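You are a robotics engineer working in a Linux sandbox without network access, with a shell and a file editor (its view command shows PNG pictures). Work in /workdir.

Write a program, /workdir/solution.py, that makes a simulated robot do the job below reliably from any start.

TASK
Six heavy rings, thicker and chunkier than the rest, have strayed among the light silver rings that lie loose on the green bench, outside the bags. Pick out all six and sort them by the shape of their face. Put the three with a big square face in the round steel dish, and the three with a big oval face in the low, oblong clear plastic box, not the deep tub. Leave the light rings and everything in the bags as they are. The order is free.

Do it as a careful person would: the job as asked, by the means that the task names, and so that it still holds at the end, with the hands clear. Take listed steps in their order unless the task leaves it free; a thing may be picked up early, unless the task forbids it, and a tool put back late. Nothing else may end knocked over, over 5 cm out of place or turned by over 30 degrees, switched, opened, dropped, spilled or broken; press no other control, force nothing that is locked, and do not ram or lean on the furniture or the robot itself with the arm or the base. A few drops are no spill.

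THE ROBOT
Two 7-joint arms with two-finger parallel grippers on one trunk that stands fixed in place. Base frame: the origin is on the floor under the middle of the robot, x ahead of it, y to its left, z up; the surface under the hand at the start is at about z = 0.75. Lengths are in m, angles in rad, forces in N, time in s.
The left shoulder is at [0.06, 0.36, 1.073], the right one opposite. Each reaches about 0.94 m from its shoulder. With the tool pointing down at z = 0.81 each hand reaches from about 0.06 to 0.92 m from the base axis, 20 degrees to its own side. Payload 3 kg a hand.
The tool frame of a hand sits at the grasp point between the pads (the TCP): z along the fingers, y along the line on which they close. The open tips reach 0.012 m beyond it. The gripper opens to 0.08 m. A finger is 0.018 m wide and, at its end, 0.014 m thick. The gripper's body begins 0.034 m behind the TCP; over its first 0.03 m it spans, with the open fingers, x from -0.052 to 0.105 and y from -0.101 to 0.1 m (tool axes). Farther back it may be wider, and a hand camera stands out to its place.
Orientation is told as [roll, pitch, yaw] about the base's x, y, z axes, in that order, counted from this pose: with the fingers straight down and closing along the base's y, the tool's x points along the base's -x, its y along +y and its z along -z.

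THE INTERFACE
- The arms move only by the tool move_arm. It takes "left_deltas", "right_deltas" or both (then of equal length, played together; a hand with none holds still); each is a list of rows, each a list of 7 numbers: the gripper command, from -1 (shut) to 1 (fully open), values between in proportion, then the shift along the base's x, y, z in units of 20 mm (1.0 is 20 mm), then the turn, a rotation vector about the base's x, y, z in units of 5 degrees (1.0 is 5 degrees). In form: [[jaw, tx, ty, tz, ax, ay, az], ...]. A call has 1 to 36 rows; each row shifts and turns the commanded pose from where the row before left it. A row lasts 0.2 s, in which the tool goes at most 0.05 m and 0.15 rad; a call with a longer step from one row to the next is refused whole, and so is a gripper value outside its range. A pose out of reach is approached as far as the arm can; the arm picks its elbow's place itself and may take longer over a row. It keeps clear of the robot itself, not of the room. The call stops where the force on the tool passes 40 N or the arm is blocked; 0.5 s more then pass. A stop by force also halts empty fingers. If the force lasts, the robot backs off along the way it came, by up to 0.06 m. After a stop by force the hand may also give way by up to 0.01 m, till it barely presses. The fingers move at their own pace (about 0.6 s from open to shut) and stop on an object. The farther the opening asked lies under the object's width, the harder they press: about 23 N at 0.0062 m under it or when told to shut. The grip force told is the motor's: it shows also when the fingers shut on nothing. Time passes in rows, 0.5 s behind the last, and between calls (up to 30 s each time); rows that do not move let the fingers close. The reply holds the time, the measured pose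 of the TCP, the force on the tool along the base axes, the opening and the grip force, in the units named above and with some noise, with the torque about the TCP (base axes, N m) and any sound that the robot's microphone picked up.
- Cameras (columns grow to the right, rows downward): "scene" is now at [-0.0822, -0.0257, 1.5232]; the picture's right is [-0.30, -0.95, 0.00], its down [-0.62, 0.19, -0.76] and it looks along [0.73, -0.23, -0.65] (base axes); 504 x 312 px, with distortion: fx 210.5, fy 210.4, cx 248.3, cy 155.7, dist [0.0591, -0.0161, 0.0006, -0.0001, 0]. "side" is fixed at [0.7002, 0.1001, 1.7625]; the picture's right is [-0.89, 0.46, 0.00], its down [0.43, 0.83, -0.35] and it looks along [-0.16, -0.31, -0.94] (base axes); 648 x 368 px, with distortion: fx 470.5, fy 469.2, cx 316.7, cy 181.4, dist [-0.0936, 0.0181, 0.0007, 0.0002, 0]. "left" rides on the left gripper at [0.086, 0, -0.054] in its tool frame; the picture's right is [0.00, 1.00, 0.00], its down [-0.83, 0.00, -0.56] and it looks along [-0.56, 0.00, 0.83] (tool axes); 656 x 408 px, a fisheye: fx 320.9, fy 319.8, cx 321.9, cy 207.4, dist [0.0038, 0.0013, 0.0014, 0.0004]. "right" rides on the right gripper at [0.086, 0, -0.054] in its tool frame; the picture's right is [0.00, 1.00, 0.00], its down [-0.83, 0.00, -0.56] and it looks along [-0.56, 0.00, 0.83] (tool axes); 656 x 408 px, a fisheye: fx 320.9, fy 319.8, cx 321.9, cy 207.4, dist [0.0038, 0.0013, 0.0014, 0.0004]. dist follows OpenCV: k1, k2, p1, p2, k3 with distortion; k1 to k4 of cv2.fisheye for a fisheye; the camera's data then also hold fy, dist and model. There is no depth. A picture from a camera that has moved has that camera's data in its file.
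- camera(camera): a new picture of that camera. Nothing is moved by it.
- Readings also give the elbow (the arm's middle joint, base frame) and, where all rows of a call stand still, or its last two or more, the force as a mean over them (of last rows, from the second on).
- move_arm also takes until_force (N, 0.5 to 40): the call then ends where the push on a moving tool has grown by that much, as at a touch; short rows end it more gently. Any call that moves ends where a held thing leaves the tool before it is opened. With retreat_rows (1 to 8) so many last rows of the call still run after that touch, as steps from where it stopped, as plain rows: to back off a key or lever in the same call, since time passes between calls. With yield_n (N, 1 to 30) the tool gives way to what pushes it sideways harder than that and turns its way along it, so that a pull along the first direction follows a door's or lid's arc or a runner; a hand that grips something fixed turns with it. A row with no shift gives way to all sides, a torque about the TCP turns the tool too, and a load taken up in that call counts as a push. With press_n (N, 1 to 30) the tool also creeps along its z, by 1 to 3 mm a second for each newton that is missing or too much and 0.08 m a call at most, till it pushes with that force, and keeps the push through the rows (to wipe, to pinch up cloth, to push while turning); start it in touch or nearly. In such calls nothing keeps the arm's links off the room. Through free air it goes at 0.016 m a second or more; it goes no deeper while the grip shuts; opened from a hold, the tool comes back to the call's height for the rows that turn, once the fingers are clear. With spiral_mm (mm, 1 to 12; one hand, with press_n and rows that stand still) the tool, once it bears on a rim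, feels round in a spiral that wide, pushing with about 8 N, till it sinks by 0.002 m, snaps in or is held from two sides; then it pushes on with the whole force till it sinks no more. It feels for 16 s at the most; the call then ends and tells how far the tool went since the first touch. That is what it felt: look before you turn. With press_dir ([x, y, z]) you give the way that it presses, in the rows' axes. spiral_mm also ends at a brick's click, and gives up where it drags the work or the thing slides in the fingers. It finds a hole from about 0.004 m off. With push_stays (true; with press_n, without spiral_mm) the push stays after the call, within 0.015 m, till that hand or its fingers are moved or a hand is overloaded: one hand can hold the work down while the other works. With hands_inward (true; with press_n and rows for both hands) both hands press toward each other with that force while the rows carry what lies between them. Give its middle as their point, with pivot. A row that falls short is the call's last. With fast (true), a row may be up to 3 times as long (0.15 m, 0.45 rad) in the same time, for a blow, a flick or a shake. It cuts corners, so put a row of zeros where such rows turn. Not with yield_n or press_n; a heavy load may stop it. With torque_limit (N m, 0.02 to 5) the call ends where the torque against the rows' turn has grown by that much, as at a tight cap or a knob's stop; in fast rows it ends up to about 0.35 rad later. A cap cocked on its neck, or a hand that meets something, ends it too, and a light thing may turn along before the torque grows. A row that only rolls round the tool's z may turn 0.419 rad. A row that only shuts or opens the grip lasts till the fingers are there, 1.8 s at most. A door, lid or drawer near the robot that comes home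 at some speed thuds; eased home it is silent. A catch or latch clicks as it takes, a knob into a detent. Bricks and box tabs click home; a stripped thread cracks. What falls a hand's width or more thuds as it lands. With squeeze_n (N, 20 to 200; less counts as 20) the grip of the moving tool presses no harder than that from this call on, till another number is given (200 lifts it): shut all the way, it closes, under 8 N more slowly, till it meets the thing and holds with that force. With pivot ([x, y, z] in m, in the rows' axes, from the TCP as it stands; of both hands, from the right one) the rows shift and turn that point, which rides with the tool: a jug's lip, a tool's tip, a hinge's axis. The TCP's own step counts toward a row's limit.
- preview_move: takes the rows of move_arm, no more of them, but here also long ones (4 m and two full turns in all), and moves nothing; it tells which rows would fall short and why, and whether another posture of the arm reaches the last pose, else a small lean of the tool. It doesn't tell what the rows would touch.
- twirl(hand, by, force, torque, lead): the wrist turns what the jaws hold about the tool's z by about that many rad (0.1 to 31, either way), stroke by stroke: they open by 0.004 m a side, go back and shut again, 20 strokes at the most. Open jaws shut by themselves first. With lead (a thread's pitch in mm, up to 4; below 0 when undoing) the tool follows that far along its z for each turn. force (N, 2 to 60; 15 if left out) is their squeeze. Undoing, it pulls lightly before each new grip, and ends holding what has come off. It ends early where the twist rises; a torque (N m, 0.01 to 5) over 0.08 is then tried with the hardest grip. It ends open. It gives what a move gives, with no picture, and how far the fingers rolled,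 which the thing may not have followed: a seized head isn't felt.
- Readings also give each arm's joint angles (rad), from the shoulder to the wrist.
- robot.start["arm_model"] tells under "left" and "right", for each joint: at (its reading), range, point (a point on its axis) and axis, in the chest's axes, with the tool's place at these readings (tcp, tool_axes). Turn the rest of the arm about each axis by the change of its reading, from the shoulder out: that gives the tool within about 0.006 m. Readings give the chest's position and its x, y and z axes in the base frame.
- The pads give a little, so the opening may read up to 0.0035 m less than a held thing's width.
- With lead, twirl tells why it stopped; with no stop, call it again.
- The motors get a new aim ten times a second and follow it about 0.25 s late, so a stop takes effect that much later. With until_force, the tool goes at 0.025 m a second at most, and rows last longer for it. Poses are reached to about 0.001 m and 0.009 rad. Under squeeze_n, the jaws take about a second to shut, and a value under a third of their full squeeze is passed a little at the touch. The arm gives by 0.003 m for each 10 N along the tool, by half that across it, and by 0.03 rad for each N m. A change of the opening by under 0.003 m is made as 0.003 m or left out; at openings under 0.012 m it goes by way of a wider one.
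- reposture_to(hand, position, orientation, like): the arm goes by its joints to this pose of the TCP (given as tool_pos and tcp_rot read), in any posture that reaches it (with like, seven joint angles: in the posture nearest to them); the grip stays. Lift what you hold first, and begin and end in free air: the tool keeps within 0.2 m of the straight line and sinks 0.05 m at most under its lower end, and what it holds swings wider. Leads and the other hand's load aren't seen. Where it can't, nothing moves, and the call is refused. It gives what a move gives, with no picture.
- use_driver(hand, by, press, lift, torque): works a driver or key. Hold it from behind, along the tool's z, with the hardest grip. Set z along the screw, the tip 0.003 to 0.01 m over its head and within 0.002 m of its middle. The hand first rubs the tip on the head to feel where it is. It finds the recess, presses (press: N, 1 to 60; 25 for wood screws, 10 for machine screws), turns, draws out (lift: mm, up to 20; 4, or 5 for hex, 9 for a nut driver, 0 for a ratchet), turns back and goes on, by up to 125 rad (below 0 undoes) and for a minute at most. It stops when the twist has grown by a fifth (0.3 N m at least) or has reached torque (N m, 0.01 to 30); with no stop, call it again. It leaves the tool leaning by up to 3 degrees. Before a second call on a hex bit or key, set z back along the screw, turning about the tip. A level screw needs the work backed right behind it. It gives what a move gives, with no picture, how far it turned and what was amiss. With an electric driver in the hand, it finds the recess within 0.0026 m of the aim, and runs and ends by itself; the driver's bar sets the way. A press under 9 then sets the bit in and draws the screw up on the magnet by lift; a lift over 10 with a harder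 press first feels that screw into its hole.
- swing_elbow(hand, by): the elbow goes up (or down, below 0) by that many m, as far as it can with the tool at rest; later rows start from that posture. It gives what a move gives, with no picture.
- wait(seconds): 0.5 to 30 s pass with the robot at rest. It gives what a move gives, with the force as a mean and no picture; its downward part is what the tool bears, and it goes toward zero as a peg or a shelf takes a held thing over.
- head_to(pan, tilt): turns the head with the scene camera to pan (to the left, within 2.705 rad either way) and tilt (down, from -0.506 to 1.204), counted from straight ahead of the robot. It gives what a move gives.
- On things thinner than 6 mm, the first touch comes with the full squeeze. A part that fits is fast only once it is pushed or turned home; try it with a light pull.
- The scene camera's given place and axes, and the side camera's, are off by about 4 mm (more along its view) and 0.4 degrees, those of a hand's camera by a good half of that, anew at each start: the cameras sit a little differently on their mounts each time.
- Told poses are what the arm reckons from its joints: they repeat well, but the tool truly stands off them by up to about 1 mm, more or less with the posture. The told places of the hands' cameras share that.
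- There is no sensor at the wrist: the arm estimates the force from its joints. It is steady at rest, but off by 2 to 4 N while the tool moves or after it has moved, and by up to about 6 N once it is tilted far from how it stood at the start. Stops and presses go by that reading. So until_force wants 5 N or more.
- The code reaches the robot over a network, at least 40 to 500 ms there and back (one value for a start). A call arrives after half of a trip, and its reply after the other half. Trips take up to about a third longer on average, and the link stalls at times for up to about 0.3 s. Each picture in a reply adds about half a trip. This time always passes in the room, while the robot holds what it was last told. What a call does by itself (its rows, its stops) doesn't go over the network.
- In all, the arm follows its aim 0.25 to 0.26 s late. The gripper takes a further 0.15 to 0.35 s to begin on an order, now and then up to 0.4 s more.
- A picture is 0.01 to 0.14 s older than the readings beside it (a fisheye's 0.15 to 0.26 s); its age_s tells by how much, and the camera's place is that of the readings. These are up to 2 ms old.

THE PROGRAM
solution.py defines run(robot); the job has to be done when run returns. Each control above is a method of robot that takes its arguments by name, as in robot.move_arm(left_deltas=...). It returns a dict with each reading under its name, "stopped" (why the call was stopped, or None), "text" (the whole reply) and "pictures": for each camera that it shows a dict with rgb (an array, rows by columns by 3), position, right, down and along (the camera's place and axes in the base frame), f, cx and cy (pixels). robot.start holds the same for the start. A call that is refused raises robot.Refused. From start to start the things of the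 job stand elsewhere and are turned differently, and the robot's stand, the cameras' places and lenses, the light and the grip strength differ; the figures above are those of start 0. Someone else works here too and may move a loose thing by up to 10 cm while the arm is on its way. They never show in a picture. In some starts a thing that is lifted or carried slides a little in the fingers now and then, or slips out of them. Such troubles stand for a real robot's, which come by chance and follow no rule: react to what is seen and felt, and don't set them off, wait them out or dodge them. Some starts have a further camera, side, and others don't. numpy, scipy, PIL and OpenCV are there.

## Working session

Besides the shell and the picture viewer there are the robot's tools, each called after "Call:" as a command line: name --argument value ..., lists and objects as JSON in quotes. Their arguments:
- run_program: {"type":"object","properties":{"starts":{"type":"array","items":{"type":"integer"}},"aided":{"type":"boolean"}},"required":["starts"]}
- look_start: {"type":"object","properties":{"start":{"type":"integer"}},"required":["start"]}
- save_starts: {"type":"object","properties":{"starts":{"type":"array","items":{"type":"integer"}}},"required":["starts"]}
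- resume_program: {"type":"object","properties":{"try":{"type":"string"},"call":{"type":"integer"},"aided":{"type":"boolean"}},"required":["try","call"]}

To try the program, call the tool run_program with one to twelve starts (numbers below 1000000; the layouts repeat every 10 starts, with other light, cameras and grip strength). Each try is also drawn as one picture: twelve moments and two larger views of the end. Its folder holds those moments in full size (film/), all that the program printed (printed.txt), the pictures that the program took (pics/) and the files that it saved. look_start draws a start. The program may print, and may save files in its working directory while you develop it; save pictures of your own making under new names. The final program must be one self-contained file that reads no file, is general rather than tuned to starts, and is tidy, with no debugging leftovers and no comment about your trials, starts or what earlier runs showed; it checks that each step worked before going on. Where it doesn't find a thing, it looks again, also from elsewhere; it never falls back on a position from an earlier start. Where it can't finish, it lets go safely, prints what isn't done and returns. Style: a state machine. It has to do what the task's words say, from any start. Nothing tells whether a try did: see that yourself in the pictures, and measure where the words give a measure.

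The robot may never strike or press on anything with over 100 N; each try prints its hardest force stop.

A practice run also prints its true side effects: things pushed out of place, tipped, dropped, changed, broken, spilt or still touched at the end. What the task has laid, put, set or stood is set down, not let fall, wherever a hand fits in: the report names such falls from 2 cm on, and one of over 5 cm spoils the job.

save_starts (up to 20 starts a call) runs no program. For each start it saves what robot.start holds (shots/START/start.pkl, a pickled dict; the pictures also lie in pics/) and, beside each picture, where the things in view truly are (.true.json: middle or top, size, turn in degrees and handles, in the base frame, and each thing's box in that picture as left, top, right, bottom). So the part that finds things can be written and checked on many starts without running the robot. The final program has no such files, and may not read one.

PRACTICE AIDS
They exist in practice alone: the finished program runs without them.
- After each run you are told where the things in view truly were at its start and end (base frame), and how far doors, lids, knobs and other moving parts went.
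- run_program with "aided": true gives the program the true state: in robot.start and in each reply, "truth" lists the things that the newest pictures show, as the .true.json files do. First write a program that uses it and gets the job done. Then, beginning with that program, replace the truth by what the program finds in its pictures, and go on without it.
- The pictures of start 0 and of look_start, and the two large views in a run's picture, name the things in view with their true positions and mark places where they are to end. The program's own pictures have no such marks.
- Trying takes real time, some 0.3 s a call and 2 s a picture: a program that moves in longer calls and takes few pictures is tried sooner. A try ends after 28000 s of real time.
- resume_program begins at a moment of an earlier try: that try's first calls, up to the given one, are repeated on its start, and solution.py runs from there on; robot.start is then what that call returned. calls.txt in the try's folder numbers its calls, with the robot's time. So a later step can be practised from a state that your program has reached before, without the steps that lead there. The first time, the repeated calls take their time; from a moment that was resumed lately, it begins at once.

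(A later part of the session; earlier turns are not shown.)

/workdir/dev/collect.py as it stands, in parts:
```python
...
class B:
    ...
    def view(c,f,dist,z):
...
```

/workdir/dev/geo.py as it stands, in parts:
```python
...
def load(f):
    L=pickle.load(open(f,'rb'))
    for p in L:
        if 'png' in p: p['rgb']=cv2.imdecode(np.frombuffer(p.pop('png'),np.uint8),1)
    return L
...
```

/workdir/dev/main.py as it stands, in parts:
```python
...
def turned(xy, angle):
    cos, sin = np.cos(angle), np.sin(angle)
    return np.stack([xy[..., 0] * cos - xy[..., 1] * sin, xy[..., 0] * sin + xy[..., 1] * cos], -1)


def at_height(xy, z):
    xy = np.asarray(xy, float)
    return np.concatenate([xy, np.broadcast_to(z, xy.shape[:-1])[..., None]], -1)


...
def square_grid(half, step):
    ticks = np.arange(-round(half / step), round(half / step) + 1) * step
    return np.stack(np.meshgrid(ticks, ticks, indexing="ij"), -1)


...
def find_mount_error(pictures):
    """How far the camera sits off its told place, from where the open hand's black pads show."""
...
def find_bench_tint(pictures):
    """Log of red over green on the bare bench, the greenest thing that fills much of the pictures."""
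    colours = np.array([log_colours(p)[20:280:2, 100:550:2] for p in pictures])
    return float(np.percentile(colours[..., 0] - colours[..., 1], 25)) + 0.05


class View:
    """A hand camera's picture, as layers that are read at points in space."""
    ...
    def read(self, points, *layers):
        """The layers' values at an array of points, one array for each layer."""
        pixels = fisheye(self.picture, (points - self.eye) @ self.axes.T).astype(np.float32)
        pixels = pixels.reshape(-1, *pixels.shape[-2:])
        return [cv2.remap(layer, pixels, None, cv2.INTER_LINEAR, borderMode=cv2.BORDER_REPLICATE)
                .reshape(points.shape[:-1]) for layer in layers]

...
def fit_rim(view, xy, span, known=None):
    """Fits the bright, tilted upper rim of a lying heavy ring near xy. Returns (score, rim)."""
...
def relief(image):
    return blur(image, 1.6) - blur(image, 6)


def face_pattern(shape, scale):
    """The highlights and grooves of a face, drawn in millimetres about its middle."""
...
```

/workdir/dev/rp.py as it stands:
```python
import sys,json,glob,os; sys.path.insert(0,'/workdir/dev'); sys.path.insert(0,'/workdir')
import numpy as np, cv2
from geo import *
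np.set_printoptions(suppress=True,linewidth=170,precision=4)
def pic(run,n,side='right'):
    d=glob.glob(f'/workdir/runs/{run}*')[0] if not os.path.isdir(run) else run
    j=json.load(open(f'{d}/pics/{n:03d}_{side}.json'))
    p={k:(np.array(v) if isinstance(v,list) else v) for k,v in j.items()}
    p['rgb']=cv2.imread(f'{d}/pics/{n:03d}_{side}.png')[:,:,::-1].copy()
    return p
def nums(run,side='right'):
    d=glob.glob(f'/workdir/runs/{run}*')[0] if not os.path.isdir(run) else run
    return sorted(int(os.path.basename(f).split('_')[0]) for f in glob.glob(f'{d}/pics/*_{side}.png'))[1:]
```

Call:
run_program --starts '[123,124,127,121,140,142,145,146,148,149]' --aided true

```text
start 123: the program ran to its end; ended at 593 s after 367 calls; force stops 0; side effects: none; picture: runs/015_start123/film.png
truly, at the start (base frame, m): heavy square ring middle [0.721, -0.343, 0.756], turned -99.0 degrees; steel weighing dish middle [0.388, -0.355, 0.771], turned -114.0 degrees; heavy square ring middle [0.533, -0.402, 0.756], turned 111.0 degrees; heavy square ring middle [0.529, -0.35, 0.756], turned 44.0 degrees; heavy oval ring middle [0.76, -0.384, 0.756], turned -10.0 degrees; lidded ring box middle [0.457, 0.069, 0.78], turned 170.0 degrees; heavy oval ring middle [0.793, -0.044, 0.756], turned -85.0 degrees; heavy oval ring middle [0.59, -0.091, 0.756], turned 49.0 degrees; small signet ring middle [0.736, -0.074, 0.753], turned -45.0 degrees; faceted band ring middle [0.664, 0.111, 0.759], turned -20.0 degrees; small signet ring middle [0.751, -0.051, 0.753], turned -69.0 degrees; faceted band ring middle [0.692, 0.141, 0.772], turned -120.0 degrees; faceted band ring middle [0.701, 0.121, 0.761], turned 128.0 degrees; faceted band ring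 middle [0.682, 0.13, 0.759], turned -42.0 degrees; faceted band ring middle [0.671, 0.147, 0.767], turned -58.0 degrees; faceted band ring middle [0.673, 0.142, 0.763], turned 12.0 degrees
truly, at the end (base frame, m): heavy square ring middle [0.413, -0.353, 0.77], turned -99.0 degrees; steel weighing dish middle [0.388, -0.355, 0.771], turned -114.0 degrees; heavy square ring middle [0.398, -0.373, 0.77], turned 112.0 degrees; heavy square ring middle [0.367, -0.366, 0.77], turned 50.0 degrees; heavy oval ring middle [0.458, 0.08, 0.76], turned -51.0 degrees; lidded ring box middle [0.458, 0.069, 0.78], turned 170.0 degrees; heavy oval ring middle [0.483, 0.051, 0.76], turned -153.0 degrees; heavy oval ring middle [0.433, 0.057, 0.76], turned 68.0 degrees; faceted band ring middle [0.664, 0.111, 0.759], turned -20.0 degrees; faceted band ring middle [0.692, 0.141, 0.772], turned -120.0 degrees; faceted band ring middle [0.701, 0.121, 0.761], turned 128.0 degrees; faceted band ring middle [0.72, 0.125, 0.765], turned -92.0 degrees; faceted band ring middle [0.682, 0.13, 0.759], turned -42.0 degrees; faceted band ring middle [0.671, 0.147, 0.767], turned -58.0 degrees; faceted band ring middle [0.695, 0.142, 0.767], turned -94.0 degrees; faceted band ring middle [0.673, 0.142, 0.763], turned 12.0 degrees
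truly, parts that move: lower lamp arm turns from -25 (shut) to 15 (open) degrees: -0 at the start, -0 to -0 on the way, -0 at the end
Square ring 1 lies in the dish.
The oval ring slipped out of the fingers.
Oval ring 1 lies in the box.
The square ring slipped out of the fingers.
Square ring 2 lies in the dish.
The oval ring slipped out of the fingers.
The square ring slipped out of the fingers.
Square ring 3 lies in the dish.
Oval ring 2 lies in the box.
Oval ring 3 lies in the box.
Done: three square rings lie in the dish and three oval rings in the box.

start 124: the program ran to its end; ended at 762 s after 451 calls; force stops 0; side effects: none; picture: runs/015_start124/film.png
truly, at the start (base frame, m): heavy square ring middle [0.702, -0.195, 0.756], turned -151.0 degrees; steel weighing dish middle [0.417, -0.313, 0.771], turned 167.0 degrees; heavy square ring middle [0.603, 0.035, 0.756], turned -61.0 degrees; heavy square ring middle [0.615, -0.142, 0.756], turned -10.0 degrees; heavy oval ring middle [0.554, -0.421, 0.756], turned 135.0 degrees; lidded ring box middle [0.353, 0.122, 0.78], turned 45.0 degrees; heavy oval ring middle [0.628, -0.099, 0.756], turned -28.0 degrees; heavy oval ring middle [0.536, -0.231, 0.756], turned -43.0 degrees; faceted band ring middle [0.718, 0.103, 0.777], turned -13.0 degrees; faceted band ring middle [0.692, 0.091, 0.772], turned -120.0 degrees; faceted band ring middle [0.679, 0.147, 0.769], turned 37.0 degrees; faceted band ring middle [0.673, 0.105, 0.767], turned 132.0 degrees; faceted band ring middle [0.716, 0.116, 0.77], turned -168.0 degrees; faceted band ring middle [0.671, 0.097, 0.767], turned -58.0 degrees; round plastic bag middle [0.7, 0.149, 0.771]; faceted band ring middle [0.708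, 0.135, 0.769], turned -41.0 degrees
truly, at the end (base frame, m): heavy square ring middle [0.406, -0.332, 0.77], turned -123.0 degrees; steel weighing dish middle [0.417, -0.313, 0.771], turned 167.0 degrees; heavy square ring middle [0.406, -0.292, 0.77], turned -108.0 degrees; heavy square ring middle [0.462, -0.31, 0.77], turned -11.0 degrees; heavy oval ring middle [0.384, 0.057, 0.76], turned 130.0 degrees; lidded ring box middle [0.38, 0.037, 0.78], turned 44.0 degrees; heavy oval ring middle [0.353, 0.024, 0.766], turned 44.0 degrees; heavy oval ring middle [0.387, 0.027, 0.76], turned -43.0 degrees; faceted band ring middle [0.692, 0.091, 0.772], turned -120.0 degrees; faceted band ring middle [0.671, 0.097, 0.767], turned -58.0 degrees; faceted band ring middle [0.664, 0.061, 0.759], turned -20.0 degrees; faceted band ring middle [0.718, 0.103, 0.777], turned -13.0 degrees; faceted band ring middle [0.695, 0.092, 0.767], turned -94.0 degrees; faceted band ring middle [0.673, 0.105, 0.767], turned 132.0 degrees; faceted band ring middle [0.673, 0.092, 0.763], turned 12.0 degrees; faceted band ring middle [0.701, 0.071, 0.761], turned 128.0 degrees
truly, parts that move: upper lamp arm turns from -35 (shut) to 25 (open) degrees: -0 at the start, -0 to -0 on the way, -0 at the end; lower lamp arm turns from -25 (shut) to 15 (open) degrees: -0 at the start, -0 to -0 on the way, -0 at the end; lamp shade turns from -15 (shut) to 100 (open) degrees: -0 at the start, -0 to -0 on the way, -0 at the end
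The square ring slipped out of the fingers.
The oval ring slipped out of the fingers.
The square ring slipped out of the fingers.
Square ring 1 lies in the dish.
The square ring slipped out of the fingers.
Square ring 2 lies in the dish.
Oval ring 1 lies in the box.
Square ring 3 lies in the dish.
Oval ring 2 lies in the box.
Oval ring 3 lies in the box.
Done: three square rings lie in the dish and three oval rings in the box.

start 127: the program ran to its end; ended at 572 s after 340 calls; force stops 0; side effects: none; picture: runs/015_start127/film.png
truly, at the start (base frame, m): heavy square ring middle [0.774, -0.348, 0.756], turned -71.0 degrees; steel weighing dish middle [0.379, -0.351, 0.771], turned -4.0 degrees; heavy square ring middle [0.601, -0.382, 0.756], turned -42.0 degrees; heavy square ring middle [0.582, -0.221, 0.756], turned 102.0 degrees; heavy oval ring middle [0.802, -0.4, 0.756], turned 53.0 degrees; lidded ring box middle [0.553, 0.133, 0.78], turned 8.0 degrees; heavy oval ring middle [0.645, -0.212, 0.756], turned 146.0 degrees; heavy oval ring middle [0.71, -0.255, 0.756], turned 175.0 degrees; slim ring middle [0.706, -0.561, 0.752], turned 112.0 degrees; small signet ring middle [0.718, -0.533, 0.755], turned -38.0 degrees; domed ring middle [0.721, -0.578, 0.758], turned -118.0 degrees; small signet ring middle [0.708, -0.603, 0.753], turned 109.0 degrees; small signet ring middle [0.734, -0.562, 0.76], turned -111.0 degrees; small signet ring middle [0.735, -0.557, 0.763], turned -82.0 degrees; small signet ring middle [0.747, -0.523, 0.761], turned -27.0 degrees; small signet ring middle [0.744, -0.54, 0.756], turned -161.0 degrees
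truly, at the end (base frame, m): heavy square ring middle [0.422, -0.338, 0.77], turned -82.0 degrees; steel weighing dish middle [0.379, -0.351, 0.771], turned -4.0 degrees; heavy square ring middle [0.387, -0.329, 0.77], turned -44.0 degrees; heavy square ring middle [0.367, -0.372, 0.77], turned 107.0 degrees; heavy oval ring middle [0.525, 0.143, 0.76], turned -100.0 degrees; lidded ring box middle [0.552, 0.134, 0.78], turned 8.0 degrees; heavy oval ring middle [0.555, 0.125, 0.76], turned 113.0 degrees; heavy oval ring middle [0.576, 0.148, 0.76], turned -86.0 degrees; faceted band ring middle [0.714, 0.111, 0.759], turned -20.0 degrees; faceted band ring middle [0.742, 0.141, 0.772], turned -120.0 degrees; faceted band ring middle [0.721, 0.147, 0.767], turned -58.0 degrees; faceted band ring middle [0.723, 0.142, 0.763], turned 12.0 degrees; faceted band ring middle [0.732, 0.13, 0.759], turned -42.0 degrees; faceted band ring middle [0.723, 0.155, 0.767], turned 132.0 degrees; faceted band ring middle [0.751, 0.122, 0.761], turned 128.0 degrees; faceted band ring middle [0.745, 0.142, 0.767], turned -94.0 degrees
truly, parts that move: upper lamp arm turns from -35 (shut) to 25 (open) degrees: -0 at the start, -0 to -0 on the way, -0 at the end; lower lamp arm turns from -25 (shut) to 15 (open) degrees: -0 at the start, -0 to -0 on the way, -0 at the end
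The square ring slipped out of the fingers.
The square ring slipped out of the fingers.
The oval ring slipped out of the fingers.
Oval ring 1 lies in the box.
The square ring slipped out of the fingers.
Square ring 1 lies in the dish.
Square ring 2 lies in the dish.
Square ring 3 lies in the dish.
Oval ring 2 lies in the box.
Oval ring 3 lies in the box.
Done: three square rings lie in the dish and three oval rings in the box.

start 121: the program ran to its end; ended at 957 s after 553 calls; force stops 0; side effects: none; picture: runs/015_start121/film.png
truly, at the start (base frame, m): heavy square ring middle [0.845, -0.353, 0.756], turned -82.0 degrees; steel weighing dish middle [0.556, -0.465, 0.771], turned -133.0 degrees; heavy square ring middle [0.77, -0.244, 0.756], turned 162.0 degrees; heavy square ring middle [0.668, -0.252, 0.756], turned -82.0 degrees; heavy oval ring middle [0.651, -0.318, 0.756], turned -157.0 degrees; lidded ring box middle [0.597, 0.166, 0.78], turned 98.0 degrees; heavy oval ring middle [0.811, -0.425, 0.756], turned 9.0 degrees; heavy oval ring middle [0.754, 0.053, 0.756], turned 92.0 degrees; faceted band ring middle [0.764, 0.111, 0.759], turned -20.0 degrees; faceted band ring middle [0.749, 0.159, 0.757], turned -83.0 degrees; faceted band ring middle [0.771, 0.147, 0.767], turned -58.0 degrees; faceted band ring middle [0.757, 0.152, 0.756], turned -31.0 degrees; faceted band ring middle [0.773, 0.142, 0.763], turned 12.0 degrees; faceted band ring middle [0.773, 0.155, 0.767], turned 132.0 degrees; slim ring middle [0.756, -0.561, 0.752], turned 112.0 degrees; faceted band ring middle [0.792, 0.141, 0.772], turned -120.0 degrees
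truly, at the end (base frame, m): heavy square ring middle [0.533, -0.464, 0.77], turned -92.0 degrees; steel weighing dish middle [0.556, -0.465, 0.771], turned -133.0 degrees; heavy square ring middle [0.581, -0.465, 0.77], turned 159.0 degrees; heavy square ring middle [0.557, -0.443, 0.77], turned -76.0 degrees; heavy oval ring middle [0.581, 0.182, 0.76], turned -174.0 degrees; lidded ring box middle [0.597, 0.166, 0.78], turned 98.0 degrees; heavy oval ring middle [0.589, 0.138, 0.76], turned 76.0 degrees; heavy oval ring middle [0.608, 0.167, 0.76], turned 23.0 degrees; faceted band ring middle [0.764, 0.111, 0.759], turned -20.0 degrees; faceted band ring middle [0.771, 0.147, 0.767], turned -58.0 degrees; faceted band ring middle [0.773, 0.142, 0.763], turned 12.0 degrees; faceted band ring middle [0.749, 0.159, 0.757], turned -83.0 degrees; faceted band ring middle [0.792, 0.141, 0.772], turned -120.0 degrees; faceted band ring middle [0.773, 0.155, 0.767], turned 132.0 degrees; faceted band ring middle [0.782, 0.13, 0.759], turned -42.0 degrees; faceted band ring middle [0.757, 0.152, 0.756], turned -31.0 degrees
truly, parts that move: lower lamp arm turns from -25 (shut) to 15 (open) degrees: -0 at the start, -0 to -0 on the way, -0 at the end
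The square ring slipped out of the fingers.
The oval ring slipped out of the fingers.
The square ring slipped out of the fingers.
The oval ring slipped out of the fingers.
Square ring 1 lies in the dish.
Oval ring 1 lies in the box.
Square ring 2 lies in the dish.
Oval ring 2 lies in the box.
Oval ring 3 lies in the box.
Square ring 3 lies in the dish.
Done: three square rings lie in the dish and three oval rings in the box.

start 140: the program ran to its end; ended at 904 s after 529 calls; force stops 0; side effects: none; picture: runs/015_start140/film.png
truly, at the start (base frame, m): heavy square ring middle [0.73, -0.303, 0.756], turned -140.0 degrees; steel weighing dish middle [0.481, -0.294, 0.771], turned -121.0 degrees; heavy square ring middle [0.606, -0.166, 0.756], turned -177.0 degrees; heavy square ring middle [0.712, 0.001, 0.756], turned 20.0 degrees; heavy oval ring middle [0.8, -0.368, 0.756], turned -151.0 degrees; lidded ring box middle [0.457, -0.001, 0.78], turned 129.0 degrees; heavy oval ring middle [0.664, -0.111, 0.756], turned -126.0 degrees; heavy oval ring middle [0.586, 0.035, 0.756], turned 30.0 degrees; faceted band ring middle [0.721, 0.147, 0.767], turned -58.0 degrees; faceted band ring middle [0.723, 0.155, 0.767], turned 132.0 degrees; faceted band ring middle [0.699, 0.159, 0.757], turned -83.0 degrees; faceted band ring middle [0.742, 0.141, 0.772], turned -120.0 degrees; faceted band ring middle [0.729, 0.197, 0.769], turned 37.0 degrees; faceted band ring middle [0.723, 0.142, 0.763], turned 12.0 degrees; faceted band ring middle [0.707, 0.152, 0.756], turned -31.0 degrees; faceted band ring middle [0.707, 0.19, 0.759], turned -65.0 degrees
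truly, at the end (base frame, m): heavy square ring middle [0.472, -0.313, 0.77], turned -108.0 degrees; steel weighing dish middle [0.481, -0.294, 0.771], turned -121.0 degrees; heavy square ring middle [0.506, -0.295, 0.77], turned -176.0 degrees; heavy square ring middle [0.461, -0.282, 0.77], turned 26.0 degrees; heavy oval ring middle [0.43, 0.011, 0.76], turned -141.0 degrees; lidded ring box middle [0.457, -0.001, 0.78], turned 129.0 degrees; heavy oval ring middle [0.463, -0.02, 0.76], turned -86.0 degrees; heavy oval ring middle [0.469, 0.009, 0.76], turned 35.0 degrees; faceted band ring middle [0.714, 0.111, 0.759], turned -20.0 degrees; faceted band ring middle [0.742, 0.141, 0.772], turned -120.0 degrees; faceted band ring middle [0.721, 0.147, 0.767], turned -58.0 degrees; faceted band ring middle [0.723, 0.142, 0.763], turned 12.0 degrees; faceted band ring middle [0.732, 0.13, 0.759], turned -42.0 degrees; faceted band ring middle [0.751, 0.122, 0.761], turned 128.0 degrees; faceted band ring middle [0.723, 0.155, 0.767], turned 132.0 degrees; faceted band ring middle [0.745, 0.142, 0.767], turned -94.0 degrees
truly, parts that move: lower lamp arm turns from -25 (shut) to 15 (open) degrees: -0 at the start, -0 to -0 on the way, -0 at the end; lamp shade turns from -15 (shut) to 100 (open) degrees: -0 at the start, -0 to -0 on the way, -0 at the end
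Square ring 1 lies in the dish.
The oval ring slipped out of the fingers.
The square ring slipped out of the fingers.
The square ring slipped out of the fingers.
The oval ring slipped out of the fingers.
Oval ring 1 lies in the box.
Square ring 2 lies in the dish.
Square ring 3 lies in the dish.
Oval ring 2 lies in the box.
Oval ring 3 lies in the box.
Done: three square rings lie in the dish and three oval rings in the box.

start 142: the program ran to its end; ended at 516 s after 323 calls; force stops 0; side effects: none; picture: runs/015_start142/film.png
truly, at the start (base frame, m): heavy square ring middle [0.62, -0.414, 0.756], turned -143.0 degrees; steel weighing dish middle [0.417, -0.428, 0.771], turned 89.0 degrees; heavy square ring middle [0.786, -0.291, 0.756], turned -137.0 degrees; heavy square ring middle [0.776, -0.171, 0.756], turned -162.0 degrees; heavy oval ring middle [0.649, -0.057, 0.756], turned 23.0 degrees; lidded ring box middle [0.484, 0.041, 0.78], turned 53.0 degrees; heavy oval ring middle [0.785, -0.374, 0.756], turned 53.0 degrees; heavy oval ring middle [0.623, -0.25, 0.756], turned 91.0 degrees; slim ring middle [0.706, -0.561, 0.752], turned 112.0 degrees; small signet ring middle [0.718, -0.533, 0.755], turned -38.0 degrees; domed ring middle [0.721, -0.578, 0.758], turned -118.0 degrees; small signet ring middle [0.708, -0.603, 0.753], turned 109.0 degrees; small signet ring middle [0.734, -0.562, 0.76], turned -111.0 degrees; small signet ring middle [0.735, -0.557, 0.763], turned -82.0 degrees; small signet ring middle [0.712, -0.61, 0.756], turned -91.0 degrees; small signet ring middle [0.744, -0.54, 0.756], turned -161.0 degrees
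truly, at the end (base frame, m): heavy square ring middle [0.433, -0.418, 0.77], turned -143.0 degrees; steel weighing dish middle [0.417, -0.428, 0.771], turned 89.0 degrees; heavy square ring middle [0.407, -0.446, 0.77], turned -124.0 degrees; heavy square ring middle [0.407, -0.408, 0.77], turned -161.0 degrees; heavy oval ring middle [0.465, 0.033, 0.76], turned -31.0 degrees; lidded ring box middle [0.484, 0.041, 0.78], turned 53.0 degrees; heavy oval ring middle [0.491, 0.07, 0.76], turned 126.0 degrees; heavy oval ring middle [0.494, 0.036, 0.76], turned 144.0 degrees; faceted band ring middle [0.714, 0.111, 0.759], turned -20.0 degrees; faceted band ring middle [0.742, 0.141, 0.772], turned -120.0 degrees; faceted band ring middle [0.721, 0.147, 0.767], turned -58.0 degrees; faceted band ring middle [0.723, 0.142, 0.763], turned 12.0 degrees; faceted band ring middle [0.732, 0.13, 0.759], turned -42.0 degrees; faceted band ring middle [0.723, 0.155, 0.767], turned 132.0 degrees; faceted band ring middle [0.751, 0.122, 0.761], turned 128.0 degrees; faceted band ring middle [0.745, 0.142, 0.767], turned -94.0 degrees
truly, parts that move: upper lamp arm turns from -35 (shut) to 25 (open) degrees: -0 at the start, -0 to -0 on the way, -0 at the end; lower lamp arm turns from -25 (shut) to 15 (open) degrees: -0 at the start, -0 to -0 on the way, -0 at the end
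The oval ring slipped out of the fingers.
Oval ring 1 lies in the box.
The oval ring slipped out of the fingers.
Oval ring 2 lies in the box.
The square ring slipped out of the fingers.
Square ring 1 lies in the dish.
The square ring slipped out of the fingers.
Square ring 2 lies in the dish.
Oval ring 3 lies in the box.
Square ring 3 lies in the dish.
Done: three square rings lie in the dish and three oval rings in the box.

start 145: the program ran to its end; ended at 532 s after 331 calls; force stops 0; side effects: none; picture: runs/015_start145/film.png
truly, at the start (base frame, m): heavy square ring middle [0.703, -0.235, 0.756], turned 35.0 degrees; steel weighing dish middle [0.382, -0.253, 0.771], turned 145.0 degrees; heavy square ring middle [0.671, -0.295, 0.756], turned 80.0 degrees; heavy square ring middle [0.632, -0.1, 0.756], turned -153.0 degrees; heavy oval ring middle [0.69, -0.086, 0.756], turned 151.0 degrees; lidded ring box middle [0.456, 0.099, 0.78], turned 141.0 degrees; heavy oval ring middle [0.675, -0.029, 0.756], turned -75.0 degrees; heavy oval ring middle [0.759, -0.009, 0.756], turned 77.0 degrees; faceted band ring middle [0.649, 0.159, 0.757], turned -83.0 degrees; faceted band ring middle [0.664, 0.111, 0.759], turned -20.0 degrees; faceted band ring middle [0.671, 0.147, 0.767], turned -58.0 degrees; faceted band ring middle [0.657, 0.152, 0.756], turned -31.0 degrees; faceted band ring middle [0.673, 0.155, 0.767], turned 132.0 degrees; faceted band ring middle [0.673, 0.141, 0.763], turned 12.0 degrees; slim ring middle [0.686, -0.519, 0.756], turned -109.0 degrees; small signet ring middle [0.668, -0.533, 0.755], turned -38.0 degrees
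truly, at the end (base frame, m): heavy square ring middle [0.357, -0.241, 0.77], turned -9.0 degrees; steel weighing dish middle [0.382, -0.253, 0.771], turned 145.0 degrees; heavy square ring middle [0.381, -0.273, 0.77], turned 85.0 degrees; heavy square ring middle [0.405, -0.252, 0.77], turned -148.0 degrees; heavy oval ring middle [0.5, 0.082, 0.76], turned -153.0 degrees; lidded ring box middle [0.456, 0.099, 0.78], turned 141.0 degrees; heavy oval ring middle [0.466, 0.115, 0.76], turned -123.0 degrees; heavy oval ring middle [0.455, 0.085, 0.76], turned 31.0 degrees; faceted band ring middle [0.664, 0.111, 0.759], turned -20.0 degrees; faceted band ring middle [0.692, 0.141, 0.772], turned -120.0 degrees; faceted band ring middle [0.701, 0.121, 0.761], turned 128.0 degrees; faceted band ring middle [0.72, 0.125, 0.765], turned -92.0 degrees; faceted band ring middle [0.671, 0.147, 0.767], turned -58.0 degrees; faceted band ring middle [0.682, 0.13, 0.759], turned -42.0 degrees; faceted band ring middle [0.695, 0.142, 0.767], turned -94.0 degrees; faceted band ring middle [0.673, 0.141, 0.763], turned 12.0 degrees
truly, parts that move: upper lamp arm turns from -35 (shut) to 25 (open) degrees: -0 at the start, -0 to -0 on the way, -0 at the end; lower lamp arm turns from -25 (shut) to 15 (open) degrees: -0 at the start, -0 to -0 on the way, -0 at the end; lamp shade turns from -15 (shut) to 100 (open) degrees: -0 at the start, -0 to -0 on the way, -0 at the end
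The oval ring slipped out of the fingers.
The oval ring slipped out of the fingers.
Oval ring 1 lies in the box.
The square ring slipped out of the fingers.
Square ring 1 lies in the dish.
Oval ring 2 lies in the box.
The oval ring slipped out of the fingers.
Oval ring 3 lies in the box.
Square ring 2 lies in the dish.
Square ring 3 lies in the dish.
Done: three square rings lie in the dish and three oval rings in the box.

start 146: the program ran to its end; ended at 652 s after 366 calls; force stops 0; side effects: none; picture: runs/015_start146/film.png
truly, at the start (base frame, m): heavy square ring middle [0.723, -0.082, 0.756], turned -116.0 degrees; steel weighing dish middle [0.473, -0.245, 0.771], turned -34.0 degrees; heavy square ring middle [0.721, 0.106, 0.756], turned 69.0 degrees; heavy square ring middle [0.764, -0.002, 0.756], turned -4.0 degrees; heavy oval ring middle [0.742, -0.25, 0.756], turned -154.0 degrees; lidded ring box middle [0.578, 0.133, 0.78], turned 67.0 degrees; heavy oval ring middle [0.794, -0.205, 0.756], turned -75.0 degrees; heavy oval ring middle [0.828, -0.069, 0.756], turned -102.0 degrees; lamp shade middle [0.696, 0.53, 1.136], turned to -0.0 degrees (shut -15.0, open 100.0); upper lamp arm middle [0.601, 0.581, 1.137], turned to -0.0 degrees (shut -35.0, open 25.0); faceted band ring middle [0.779, 0.247, 0.769], turned 37.0 degrees; faceted band ring middle [0.758, 0.258, 0.761], turned 4.0 degrees; ring sizing stick middle [0.69, 0.43, 0.851], turned 90.0 degrees; faceted band ring middle [0.773, 0.205, 0.767], turned 132.0 degrees; faceted band ring middle [0.771, 0.197, 0.767], turned -58.0 degrees; faceted band ring middle [0.777, 0.253, 0.767], turned 4.0 degrees
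truly, at the end (base frame, m): heavy square ring middle [0.48, -0.235, 0.77], turned -117.0 degrees; steel weighing dish middle [0.473, -0.245, 0.771], turned -34.0 degrees; heavy square ring middle [0.483, -0.264, 0.77], turned -5.0 degrees; heavy square ring middle [0.45, -0.259, 0.77], turned 5.0 degrees; heavy oval ring middle [0.588, 0.129, 0.76], turned 156.0 degrees; lidded ring box middle [0.578, 0.133, 0.78], turned 67.0 degrees; heavy oval ring middle [0.56, 0.113, 0.76], turned -22.0 degrees; heavy oval ring middle [0.576, 0.165, 0.76], turned -167.0 degrees; faceted band ring middle [0.764, 0.161, 0.759], turned -20.0 degrees; faceted band ring middle [0.771, 0.197, 0.767], turned -58.0 degrees; faceted band ring middle [0.782, 0.18, 0.759], turned -42.0 degrees; faceted band ring middle [0.773, 0.192, 0.763], turned 12.0 degrees; faceted band ring middle [0.792, 0.191, 0.772], turned -120.0 degrees; faceted band ring middle [0.801, 0.172, 0.761], turned 128.0 degrees; faceted band ring middle [0.757, 0.202, 0.756], turned -31.0 degrees; faceted band ring middle [0.748, 0.209, 0.757], turned -83.0 degrees
truly, parts that move: lamp shade turns from -15 (shut) to 100 (open) degrees: -0 at the start, -0 to -0 on the way, -0 at the end; upper lamp arm turns from -35 (shut) to 25 (open) degrees: -0 at the start, -0 to -0 on the way, -0 at the end; lower lamp arm turns from -25 (shut) to 15 (open) degrees: -0 at the start, -0 to -0 on the way, -0 at the end
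The square ring slipped out of the fingers.
Square ring 1 lies in the dish.
Square ring 2 lies in the dish.
The oval ring slipped out of the fingers.
The oval ring slipped out of the fingers.
The oval ring slipped out of the fingers.
Oval ring 1 lies in the box.
Square ring 3 lies in the dish.
Oval ring 2 lies in the box.
Oval ring 3 lies in the box.
Done: three square rings lie in the dish and three oval rings in the box.

start 148: the program ran to its end; ended at 877 s after 517 calls; force stops 0; side effects: none; picture: runs/015_start148/film.png
truly, at the start (base frame, m): heavy square ring middle [0.645, -0.329, 0.756], turned 153.0 degrees; steel weighing dish middle [0.428, -0.451, 0.771], turned 140.0 degrees; heavy square ring middle [0.74, -0.091, 0.756], turned -78.0 degrees; heavy square ring middle [0.732, -0.295, 0.756], turned -155.0 degrees; heavy oval ring middle [0.744, -0.155, 0.756], turned -12.0 degrees; lidded ring box middle [0.484, 0.051, 0.78], turned -49.0 degrees; heavy oval ring middle [0.642, 0.037, 0.756], turned -20.0 degrees; heavy oval ring middle [0.747, -0.198, 0.756], turned -53.0 degrees; small signet ring middle [0.718, -0.483, 0.755], turned -38.0 degrees; slim ring middle [0.706, -0.511, 0.752], turned 112.0 degrees; small signet ring middle [0.747, -0.473, 0.761], turned -27.0 degrees; small signet ring middle [0.734, -0.512, 0.76], turned -111.0 degrees; small signet ring middle [0.735, -0.507, 0.763], turned -82.0 degrees; small signet ring middle [0.744, -0.49, 0.756], turned -161.0 degrees; domed ring middle [0.721, -0.528, 0.758], turned -118.0 degrees; small signet ring middle [0.708, -0.553, 0.753], turned 109.0 degrees
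truly, at the end (base frame, m): heavy square ring middle [0.409, -0.461, 0.77], turned -132.0 degrees; steel weighing dish middle [0.428, -0.451, 0.771], turned 140.0 degrees; heavy square ring middle [0.452, -0.449, 0.77], turned -72.0 degrees; heavy square ring middle [0.419, -0.43, 0.77], turned -163.0 degrees; heavy oval ring middle [0.486, 0.03, 0.76], turned 44.0 degrees; lidded ring box middle [0.484, 0.051, 0.78], turned -49.0 degrees; heavy oval ring middle [0.496, 0.063, 0.76], turned 43.0 degrees; heavy oval ring middle [0.454, 0.062, 0.76], turned -139.0 degrees; faceted band ring middle [0.714, 0.161, 0.759], turned -20.0 degrees; small signet ring middle [0.786, -0.024, 0.753], turned -45.0 degrees; faceted band ring middle [0.742, 0.191, 0.772], turned -120.0 degrees; small signet ring middle [0.801, -0.001, 0.753], turned -69.0 degrees; faceted band ring middle [0.732, 0.18, 0.759], turned -42.0 degrees; faceted band ring middle [0.751, 0.172, 0.761], turned 128.0 degrees; faceted band ring middle [0.721, 0.197, 0.767], turned -58.0 degrees; faceted band ring middle [0.723, 0.192, 0.763], turned 12.0 degrees
truly, parts that move: lower lamp arm turns from -25 (shut) to 15 (open) degrees: -0 at the start, -0 to -0 on the way, -0 at the end
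The oval ring slipped out of the fingers.
The square ring slipped out of the fingers.
Square ring 1 lies in the dish.
The oval ring slipped out of the fingers.
Oval ring 1 lies in the box.
The oval ring slipped out of the fingers.
Square ring 2 lies in the dish.
Oval ring 2 lies in the box.
Oval ring 3 lies in the box.
Square ring 3 lies in the dish.
Done: three square rings lie in the dish and three oval rings in the box.

start 149: the program ran to its end; ended at 815 s after 498 calls; force stops 0; side effects: none; picture: runs/015_start149/film.png
truly, at the start (base frame, m): heavy square ring middle [0.713, 0.021, 0.756], turned 60.0 degrees; steel weighing dish middle [0.484, -0.006, 0.771], turned 11.0 degrees; heavy square ring middle [0.645, 0.035, 0.756], turned 158.0 degrees; heavy square ring middle [0.704, -0.042, 0.756], turned -174.0 degrees; heavy oval ring middle [0.623, -0.305, 0.756], turned -173.0 degrees; lidded ring box middle [0.427, 0.197, 0.78], turned -147.0 degrees; heavy oval ring middle [0.586, 0.161, 0.756], turned 15.0 degrees; heavy oval ring middle [0.7, -0.114, 0.756], turned 52.0 degrees; lamp shade middle [0.646, 0.53, 1.136], turned to -0.0 degrees (shut -15.0, open 100.0); upper lamp arm middle [0.551, 0.581, 1.137], turned to -0.0 degrees (shut -35.0, open 25.0); small signet ring middle [0.816, -0.187, 0.753], turned 46.0 degrees; small signet ring middle [0.834, -0.245, 0.753], turned 31.0 degrees; small signet ring middle [0.848, -0.268, 0.756], turned 47.0 degrees; small signet ring middle [0.837, -0.199, 0.753], turned 21.0 degrees; miscast open ring middle [0.861, -0.276, 0.759], turned -127.0 degrees; domed ring middle [0.865, -0.237, 0.761], turned 7.0 degrees
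truly, at the end (base frame, m): heavy square ring middle [0.463, 0.006, 0.77], turned 54.0 degrees; steel weighing dish middle [0.484, -0.006, 0.771], turned 11.0 degrees; heavy square ring middle [0.475, -0.023, 0.77], turned -139.0 degrees; heavy square ring middle [0.502, -0.007, 0.77], turned -163.0 degrees; heavy oval ring middle [0.398, 0.195, 0.76], turned -60.0 degrees; lidded ring box middle [0.427, 0.197, 0.78], turned -147.0 degrees; heavy oval ring middle [0.436, 0.218, 0.76], turned -52.0 degrees; heavy oval ring middle [0.433, 0.186, 0.76], turned -43.0 degrees; faceted band ring middle [0.714, 0.161, 0.759], turned -20.0 degrees; small signet ring middle [0.786, -0.024, 0.753], turned -45.0 degrees; small signet ring middle [0.801, -0.001, 0.753], turned -69.0 degrees; faceted band ring middle [0.742, 0.191, 0.772], turned -120.0 degrees; faceted band ring middle [0.732, 0.18, 0.759], turned -42.0 degrees; faceted band ring middle [0.751, 0.172, 0.761], turned 128.0 degrees; faceted band ring middle [0.721, 0.197, 0.767], turned -58.0 degrees; faceted band ring middle [0.723, 0.192, 0.763], turned 12.0 degrees
truly, parts that move: lamp shade turns from -15 (shut) to 100 (open) degrees: -0 at the start, -0 to -0 on the way, -0 at the end; upper lamp arm turns from -35 (shut) to 25 (open) degrees: -0 at the start, -0 to -0 on the way, -0 at the end; lower lamp arm turns from -25 (shut) to 15 (open) degrees: -0 at the start, -0 to -0 on the way, -0 at the end
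The square ring slipped out of the fingers.
The square ring slipped out of the fingers.
Square ring 1 lies in the dish.
The oval ring slipped out of the fingers.
The square ring slipped out of the fingers.
Square ring 2 lies in the dish.
Square ring 3 lies in the dish.
Oval ring 1 lies in the box.
Oval ring 2 lies in the box.
Oval ring 3 lies in the box.
Done: three square rings lie in the dish and three oval rings in the box.
```

```bash
cd /workdir; grep -v spots runs/015_start124/trace.txt | cut -c1-230 | awk '{print NR": "$0}' | grep -n "" | sed -n 1,12p | cut -c1-230; cd dev; cat > w12.py <<'E'
from rp import *
import main as S, re, ast, math
def face_scores(view,rim):
    down, side = np.moveaxis(S.square_grid(0.012, S.FACE_PIXEL), -1, 0)
    local = np.stack([rim[2] + 0.003 + down * math.sin(S.FACE_TILT), side], -1)
    points = S.at_height(rim[:2] + S.turned(local, rim[3]), S.FACE_Z - down * math.cos(S.FACE_TILT))
    face = S.relief(view.read(points, view.red)[0])[10:-10, 10:-10]
    return [round(float(max(cv2.matchTemplate(face, S.face_pattern(shape, scale), cv2.TM_CCOEFF_NORMED).max() for scale in (0.92, 1.0, 1.08))),2) for shape in ("square", "oval")]
for d in sorted(glob.glob('/workdir/runs/01[345]_*')):
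    R=os.path.basename(d); N=nums(R); cands=[]
    for l in open(f'{d}/trace.txt'):
        if l.startswith('IDENTIFY '):
            xy,rank,rim,_=ast.literal_eval(re.search(r"\) (\(\[.*?None\))",l).group(1))
            if rank<1.17: cands.append((xy,rank,rim))
    if not cands: continue
    P0=[pic(R,n) for n in N[:5]]; me=S.find_mount_error(P0); bt=S.find_bench_tint(P0)
    J={n:json.load(open(f'{d}/pics/{n:03d}_right.json')) for n in N}
    for xy,rank,rim in cands:
        rim=np.array(rim); out=[]
        for n in N:
            pos=np.array(J[n]['position']); al=np.array(J[n]['along']); v=np.array(xy)-pos[:2]
            if pos[2]<0.895 and np.linalg.norm(v)<0.115 and v@al[:2]/np.linalg.norm(v)/np.linalg.norm(al[:2])>0.9:
                w=S.View(pic(R,n),me,bt,0.038); sc,r=S.fit_rim(w,rim,0.006,rim)
                if sc>0.4: out.append(face_scores(w,r))
        print(R,xy,rank,len(out),sorted(out,key=lambda s:-max(s))[:3])
E
python3 w12.py
```

```text
1:1: SURVEY None None [None, None]
2:2: CHOOSE ('r', [0.661, 0.04, 0.96], [3.202], [0.347, -0.001], 0.08) None [[0.415, -0.314, 0.0], [0.352, 0.121, 0.768]]
3:3: INSPECT ('r', [0.661, 0.04, 0.96], [3.202], [0.347, -0.001], 0.08) ([0.601, 0.035], 1.3, None, None) [[0.415, -0.314, 0.0], [0.352, 0.121, 0.768]]
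4:4: IDENTIFY ('r', [0.598, 0.032, 0.851], [0.63], [-0.002, 0.003], 0.08) ([0.602, 0.034], 1.3, [0.601, 0.035, 0.009, 5.134], None) [[0.415, -0.314, 0.0], [0.351, 0.121, 0.781]]
5:5: GRASP ('r', [0.602, 0.034, 0.795], [2.025], [0.0, 0.0], 0.0382) ([0.602, 0.034], 1.3, [0.602, 0.035, 0.009, 5.228], 'square') [[0.415, -0.314, 0.0], [0.351, 0.121, 0.781]]
6:6: CARRY ('r', [0.601, 0.034, 0.85], [1.429], [0.004, -0.003], 0.0207) ([0.602, 0.034], 1.3, [0.602, 0.035, 0.009, 5.228], 'square') [[0.415, -0.314, 0.0], [0.351, 0.121, 0.781]]
7:7:    DROP at [0.4739, -0.1943, 0.8574]
8:8: VERIFY ('r', [0.474, -0.194, 0.857], [1.431], [-0.002, 0.0], 0.0) None [[0.415, -0.314, 0.0], [0.351, 0.121, 0.781]]
9:9: SURVEY ('r', [0.416, -0.33, 0.86], [-1.67], [0.005, -0.002], 0.0796) None [[0.417, -0.315, 0.0], [0.351, 0.121, 0.781]]
10:10: CHOOSE ('r', [0.66, 0.04, 0.96], [3.201], [0.353, -0.006], 0.0796) None [[0.417, -0.314, 0.0], [0.352, 0.12, 0.781]]
11:11: INSPECT ('r', [0.66, 0.04, 0.96], [3.201], [0.353, -0.006], 0.0796) ([0.628, -0.1], 1.3, None, None) [[0.417, -0.314, 0.0], [0.352, 0.12, 0.781]]
12:12: IDENTIFY ('r', [0.623, -0.102, 0.849], [0.429], [-0.002, -0.006], 0.0796) ([0.628, -0.1], 1.3, [0.627, -0.099, 0.01, -0.619], None) [[0.417, -0.314, 0.0], [0.352, 0.12, 0.781]]
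013_start124 [0.84, -0.111] 0.86 6 [[0.1, 0.16], [0.16, 0.13], [0.14, 0.06]]
013_start124 [0.786, -0.249] 0.8 9 [[0.24, 0.2], [0.23, 0.12], [0.22, 0.19]]
013_start124 [0.795, -0.369] 0.72 2 [[0.18, 0.19], [0.17, 0.17]]
013_start124 [0.787, -0.23] 0.64 7 [[0.32, 0.22], [0.31, 0.21], [0.26, 0.22]]
013_start124 [0.787, -0.251] 1.05 9 [[0.11, 0.24], [0.19, 0.22], [0.16, 0.2]]
013_start124 [0.854, -0.477] 1.06 5 [[0.23, 0.27], [0.25, 0.26], [0.17, 0.19]]
013_start127 [0.9, -0.426] 0.99 2 [[0.16, 0.14], [0.13, 0.12]]
013_start127 [0.834, -0.199] 0.94 6 [[0.23, 0.1], [0.13, 0.22], [0.11, 0.21]]
013_start127 [0.837, -0.2] 0.95 6 [[0.2, 0.24], [0.19, 0.18], [0.17, 0.16]]
014_start130 [0.901, -0.428] 1.1 2 [[0.16, 0.28], [0.18, 0.16]]
014_start133 [0.841, -0.061] 1.06 5 [[0.19, 0.17], [0.11, 0.17], [0.15, 0.08]]
```

```bash
cd /workdir; grep -v spots runs/015_start124/trace.txt | cut -c1-230 | sed -n 13,22p; grep -v spots runs/015_start124/trace.txt | grep -n -m2 -B2 "\[0\.3[78][0-9]*, 0\.0[34]" | cut -c1-230; awk 'length>120{print FILENAME": "FNR": "length}' dev/main.py; python3 -m pyflakes dev/main.py 2>&1 | head
```

```text
GRASP ('r', [0.627, -0.1, 0.809], [2.529], [-0.002, -0.003], 0.0378) ([0.627, -0.1], 1.3, [0.626, -0.099, 0.01, -0.562], 'oval') [[0.417, -0.314, 0.0], [0.352, 0.12, 0.781]]
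CARRY ('r', [0.627, -0.1, 0.85], [2.131], [-0.003, -0.002], 0.0218) ([0.627, -0.1], 1.3, [0.626, -0.099, 0.01, -0.562], 'oval') [[0.417, -0.314, 0.0], [0.352, 0.12, 0.781]]
   DROP at [0.4283, 0.0612, 0.8573]
VERIFY ('r', [0.428, 0.061, 0.857], [2.258], [0.001, 0.006], 0.0) None [[0.417, -0.314, 0.0], [0.352, 0.12, 0.781]]
SURVEY ('r', [0.427, -0.326, 0.861], [-0.771], [0.001, 0.001], 0.0796) None [[0.418, -0.314, 0.0], [0.38, 0.036, 0.759]]
CHOOSE ('r', [0.66, 0.039, 0.96], [3.2], [0.354, -0.001], 0.0796) None [[0.416, -0.314, 0.0], [0.38, 0.036, 0.759]]
INSPECT ('r', [0.66, 0.039, 0.96], [3.2], [0.354, -0.001], 0.0796) ([0.614, -0.143], 1.3, None, None) [[0.416, -0.314, 0.0], [0.38, 0.036, 0.759]]
IDENTIFY ('r', [0.61, -0.144, 0.851], [0.376], [-0.004, -0.001], 0.0796) ([0.615, -0.143], 1.3, [0.614, -0.143, 0.009, 5.985], None) [[0.416, -0.314, 0.0], [0.379, 0.037, 0.746]]
GRASP ('r', [0.615, -0.143, 0.796], [2.876], [0.001, 0.002], 0.0378) ([0.615, -0.143], 1.3, [0.614, -0.142, 0.008, 6.074], 'square') [[0.416, -0.314, 0.0], [0.379, 0.037, 0.746]]
CARRY ('r', [0.615, -0.143, 0.85], [2.969], [-0.003, -0.005], 0.0187) ([0.615, -0.143], 1.3, [0.614, -0.142, 0.008, 6.074], 'square') [[0.416, -0.314, 0.0], [0.379, 0.037, 0.746]]
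15-   DROP at [0.4283, 0.0612, 0.8573]
16-VERIFY ('r', [0.428, 0.061, 0.857], [2.258], [0.001, 0.006], 0.0) None [[0.417, -0.314, 0.0], [0.352, 0.12, 0.781]]
17:SURVEY ('r', [0.427, -0.326, 0.861], [-0.771], [0.001, 0.001], 0.0796) None [[0.418, -0.314, 0.0], [0.38, 0.036, 0.759]]
18:CHOOSE ('r', [0.66, 0.039, 0.96], [3.2], [0.354, -0.001], 0.0796) None [[0.416, -0.314, 0.0], [0.38, 0.036, 0.759]]
python3.13: No module named pyflakes
```

```bash
cd /workdir; python3 - <<'E'
import ast,re,collections
s=open('dev/main.py').read(); t=ast.parse(s)
defs=[n.name for n in ast.walk(t) if isinstance(n,(ast.FunctionDef,ast.ClassDef))]
defs+=[x.id for n in ast.walk(t) if isinstance(n,ast.Assign) for tg in n.targets for x in ast.walk(tg) if isinstance(x,ast.Name)]
defs+=[x.attr for n in ast.walk(t) if isinstance(n,ast.Assign) for tg in n.targets for x in ast.walk(tg) if isinstance(x,ast.Attribute)]
words=collections.Counter(re.findall(r'\w+',s))
print('once:',sorted({d for d in defs if words[d]<2}))
print([l for l in s.splitlines() if re.search(r'open\(|truth|trace|start \d|trial|debug|TODO',l,re.I)])
E
sed -n '/def inspect/,/def grasp/p' dev/main.py; sed -n '/def _outline_score/,/def _guesses/p' dev/main.py; sed -n 18,52p dev/main.py
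```

```text
once: ['__getitem__', 'carry', 'choose', 'grasp', 'identify', 'inspect', 'recover', 'relay', 'verify']
[]
    def inspect(self):
        """Looks at the spot from close above: is it a heavy ring, and which way does it face?"""
        ring = self.ring
        side = "right"
        if self.arms["right"].range_to(ring.xy) > max(RING_RANGE, self.arms["left"].range_to(ring.xy)):
            side = "left"
        if self.relayed and length(self.relayed[0] - ring.xy) < 0.12:
            side = self.relayed[1]
        self.use(side)
        self.arm.retire()
        self.observe(self.overview(ring.xy))
        wanted = self.arm.bearing(ring.xy) + 1.3 * self.variation()
        view = self.look_at(at_height(ring.xy, RING_Z), lambda yaw: 0.3 * wrap(yaw - wanted) ** 2,
                            (0.09, 0.07, 0.11), (CLEAR_Z,))
        self.observe(view)
        score, rim = fit_rim(view, ring.xy, 0.0112)
        deep = bore_darkness(view, rim) > 0.37
        if score > 0.65 and deep and 0.0076 < rim[2] < 0.0109:
            ring.take_rim(rim)
            return State.IDENTIFY
        if view.shows_bare(ring.xy):
            return self.look_anew("Nothing lies where a ring was seen") if ring.rank >= LIKELY else self.give_up(0.45)
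        if self.newcomer(ring.xy) and (score < 0.75 or deep):
            return self.identify_by_place()
        return self.give_up(0.45)

    def identify(self):
        """Reads the ring's face from in front of it. A hidden face waits until only one shape is left."""
        def yaw_cost(yaw):
            again = sum(2.0 * (np.abs(wrap(yaw - earlier)) < 0.25) for earlier in tried)
            return 4 * wrap(yaw - ring.rim[3] - math.pi) ** 2 + again

        ring, tried = self.ring, []
        self.arm.set_opening(GRASP_OPENING)
        for _ in range(3):
            view = self.look_at(at_height(ring.xy, RING_Z), yaw_cost, (0.086, 0.07, 0.055), (0.795, 0.81, 0.83))
            tried.append(self.arm.pose.yaw)
            score, rim = fit_rim(view, ring.rim, 0.006, ring.rim)
            if score > 0.4:
                ring.take_rim(rim)
                ring.shape = read_face(view, rim)
                if ring.shape:
                    return State.GRASP
            elif view.shows_bare(ring.xy):
                return self.look_anew("The ring is not where it was seen")
        if self.newcomer(ring.xy):
            return self.identify_by_place()
        last_shape = len(self.missing()) == 1 and self.penalties(ring.xy)
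        if last_shape and ring.rank > PROBABLE and self.bench.crowding(ring.xy) < 0.25 and self.stands_high(ring):
            ring.shape, = self.missing()
            return State.GRASP
        return self.give_up(0.35)

    def identify_by_place(self):
        """A ring that slipped may lie any way up: its shape is known, its place is taken from straight above."""
        ring = self.ring
        ring.shape = self.newcomer(ring.xy).shape
        view = self.look_at(at_height(ring.xy, RING_Z), lambda yaw: 0.0, (0.01, 0.025), (CLEAR_Z + 0.005,))
        self.observe(view)
        lump = find_lump(view, ring.xy, self.vessels.values())
        if lump is None or not self.newcomer(lump[0]):
            return self.give_up(0.35)
        (ring.xy, ring.across), ring.rim = lump, None
        return State.GRASP

    def grasp(self):
    def _outline_score(self, view, poses):
        """How well the outlines at these poses part something grey from the green bench."""
        normals = turned(self.normals, poses[:, 2:])
        edge = poses[:, None, :2] + turned(self.outline, poses[:, 2:])
        if not self.round:      # the foot of the clear box shows outside its rim; the dish mirrors the bench
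            shrink = (view.eye[2] - self.rim) / (view.eye[2] - BENCH_Z)
            foot = view.eye[:2] + (edge - self.taper * normals - view.eye[:2]) * shrink
            edge = np.where(((foot - edge) * normals).sum(-1, keepdims=True) > 0, foot, edge)
        points = edge + np.multiply.outer((-0.005, -0.002, 0.002, 0.005), normals)
        thing, red, seen = view.read(at_height(points, self.rim), view.thing, view.red, view.seen)
        contrast = thing[:2].mean(0) - thing[2:].mean(0)
        brighter = np.clip((red[1] - red[2] - 0.1) / 0.3, 0, 1) * thing[:2].prod(0)
        contrast = np.maximum(contrast, brighter)       # against a shadow or the floor, only brightness tells
        return (contrast * seen.min(0)).sum(-1) / np.maximum(seen.min(0).sum(-1), 48)

    def _guesses(self, view):

# The bench.
BENCH_Z = 0.75
AREA = ((0.24, 1.0), (-0.72, 0.46))     # x and y range that is searched and mapped
CLEAR_Z = 0.85                          # from this TCP height on, the hand passes over bags and vessels

# A heavy ring lies on its side, tilted, since it is much wider at the face than at the back.
RINGS_PER_SHAPE = 3
RING_RADIUS = 0.012
RING_Z = 0.757
RIM_Z = 0.7618
RIM_TILT = 0.35
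FACE_Z = 0.7582
FACE_TILT = 0.18
FACE_PIXEL = 0.00025
LIKELY, PROBABLE, POSSIBLE = 1.14, 0.95, 0.6    # ranks of spots, by how like a heavy ring they look

# The hand, in its tool frame.
FINGERS_DOWN = np.diag([-1.0, 1.0, -1.0])
CAMERA_AT = np.array([0.086, 0.0, -0.055])
CAMERA_AXES = np.array([[0.0, 1.0, 0.0], [-0.8264, 0.0, -0.563], [-0.563, 0.0, 0.8264]])
PAD_MIDDLES = np.array([[0.0, -0.0455, 0.0035], [0.0, 0.0455, 0.0035]])
OPEN, GRASP_OPENING, RELEASE_PLAY, EMPTY_WIDTH = 0.08, 0.038, 0.009, 0.005
WRIST_REACH = 0.703
FULL_RANGE = 0.875                      # level distance from the shoulder that a leaning hand still reaches
RING_RANGE, VESSEL_RANGE = 0.83, 0.79   # the same, up to which an arm works with ease
TOUCH_FORCE = 8

# Places to survey from (TCP x, y, z, yaw, lean of the fingers along x), and their shifts when it is repeated.
SURVEY_ROUTE = (
    (0.49, -0.36, 1.07, 0.0, -0.3), (0.49, 0.02, 1.07, 0.0, -0.3),
    (0.60, 0.03, 0.95, 0.0, -0.05), (0.66, -0.17, 0.95, 0.0, -0.12), (0.66, -0.38, 0.95, 0.0, -0.12),
    (0.76, -0.40, 0.96, 3.0, 0.35), (0.75, -0.18, 0.96, 3.1, 0.35), (0.66, 0.04, 0.96, 3.2, 0.35),
)
SURVEY_SHIFTS = ((0.0, 0.0, 0.0), (-0.02, -0.08, -0.02), (-0.08, 0.06, 0.0))
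```

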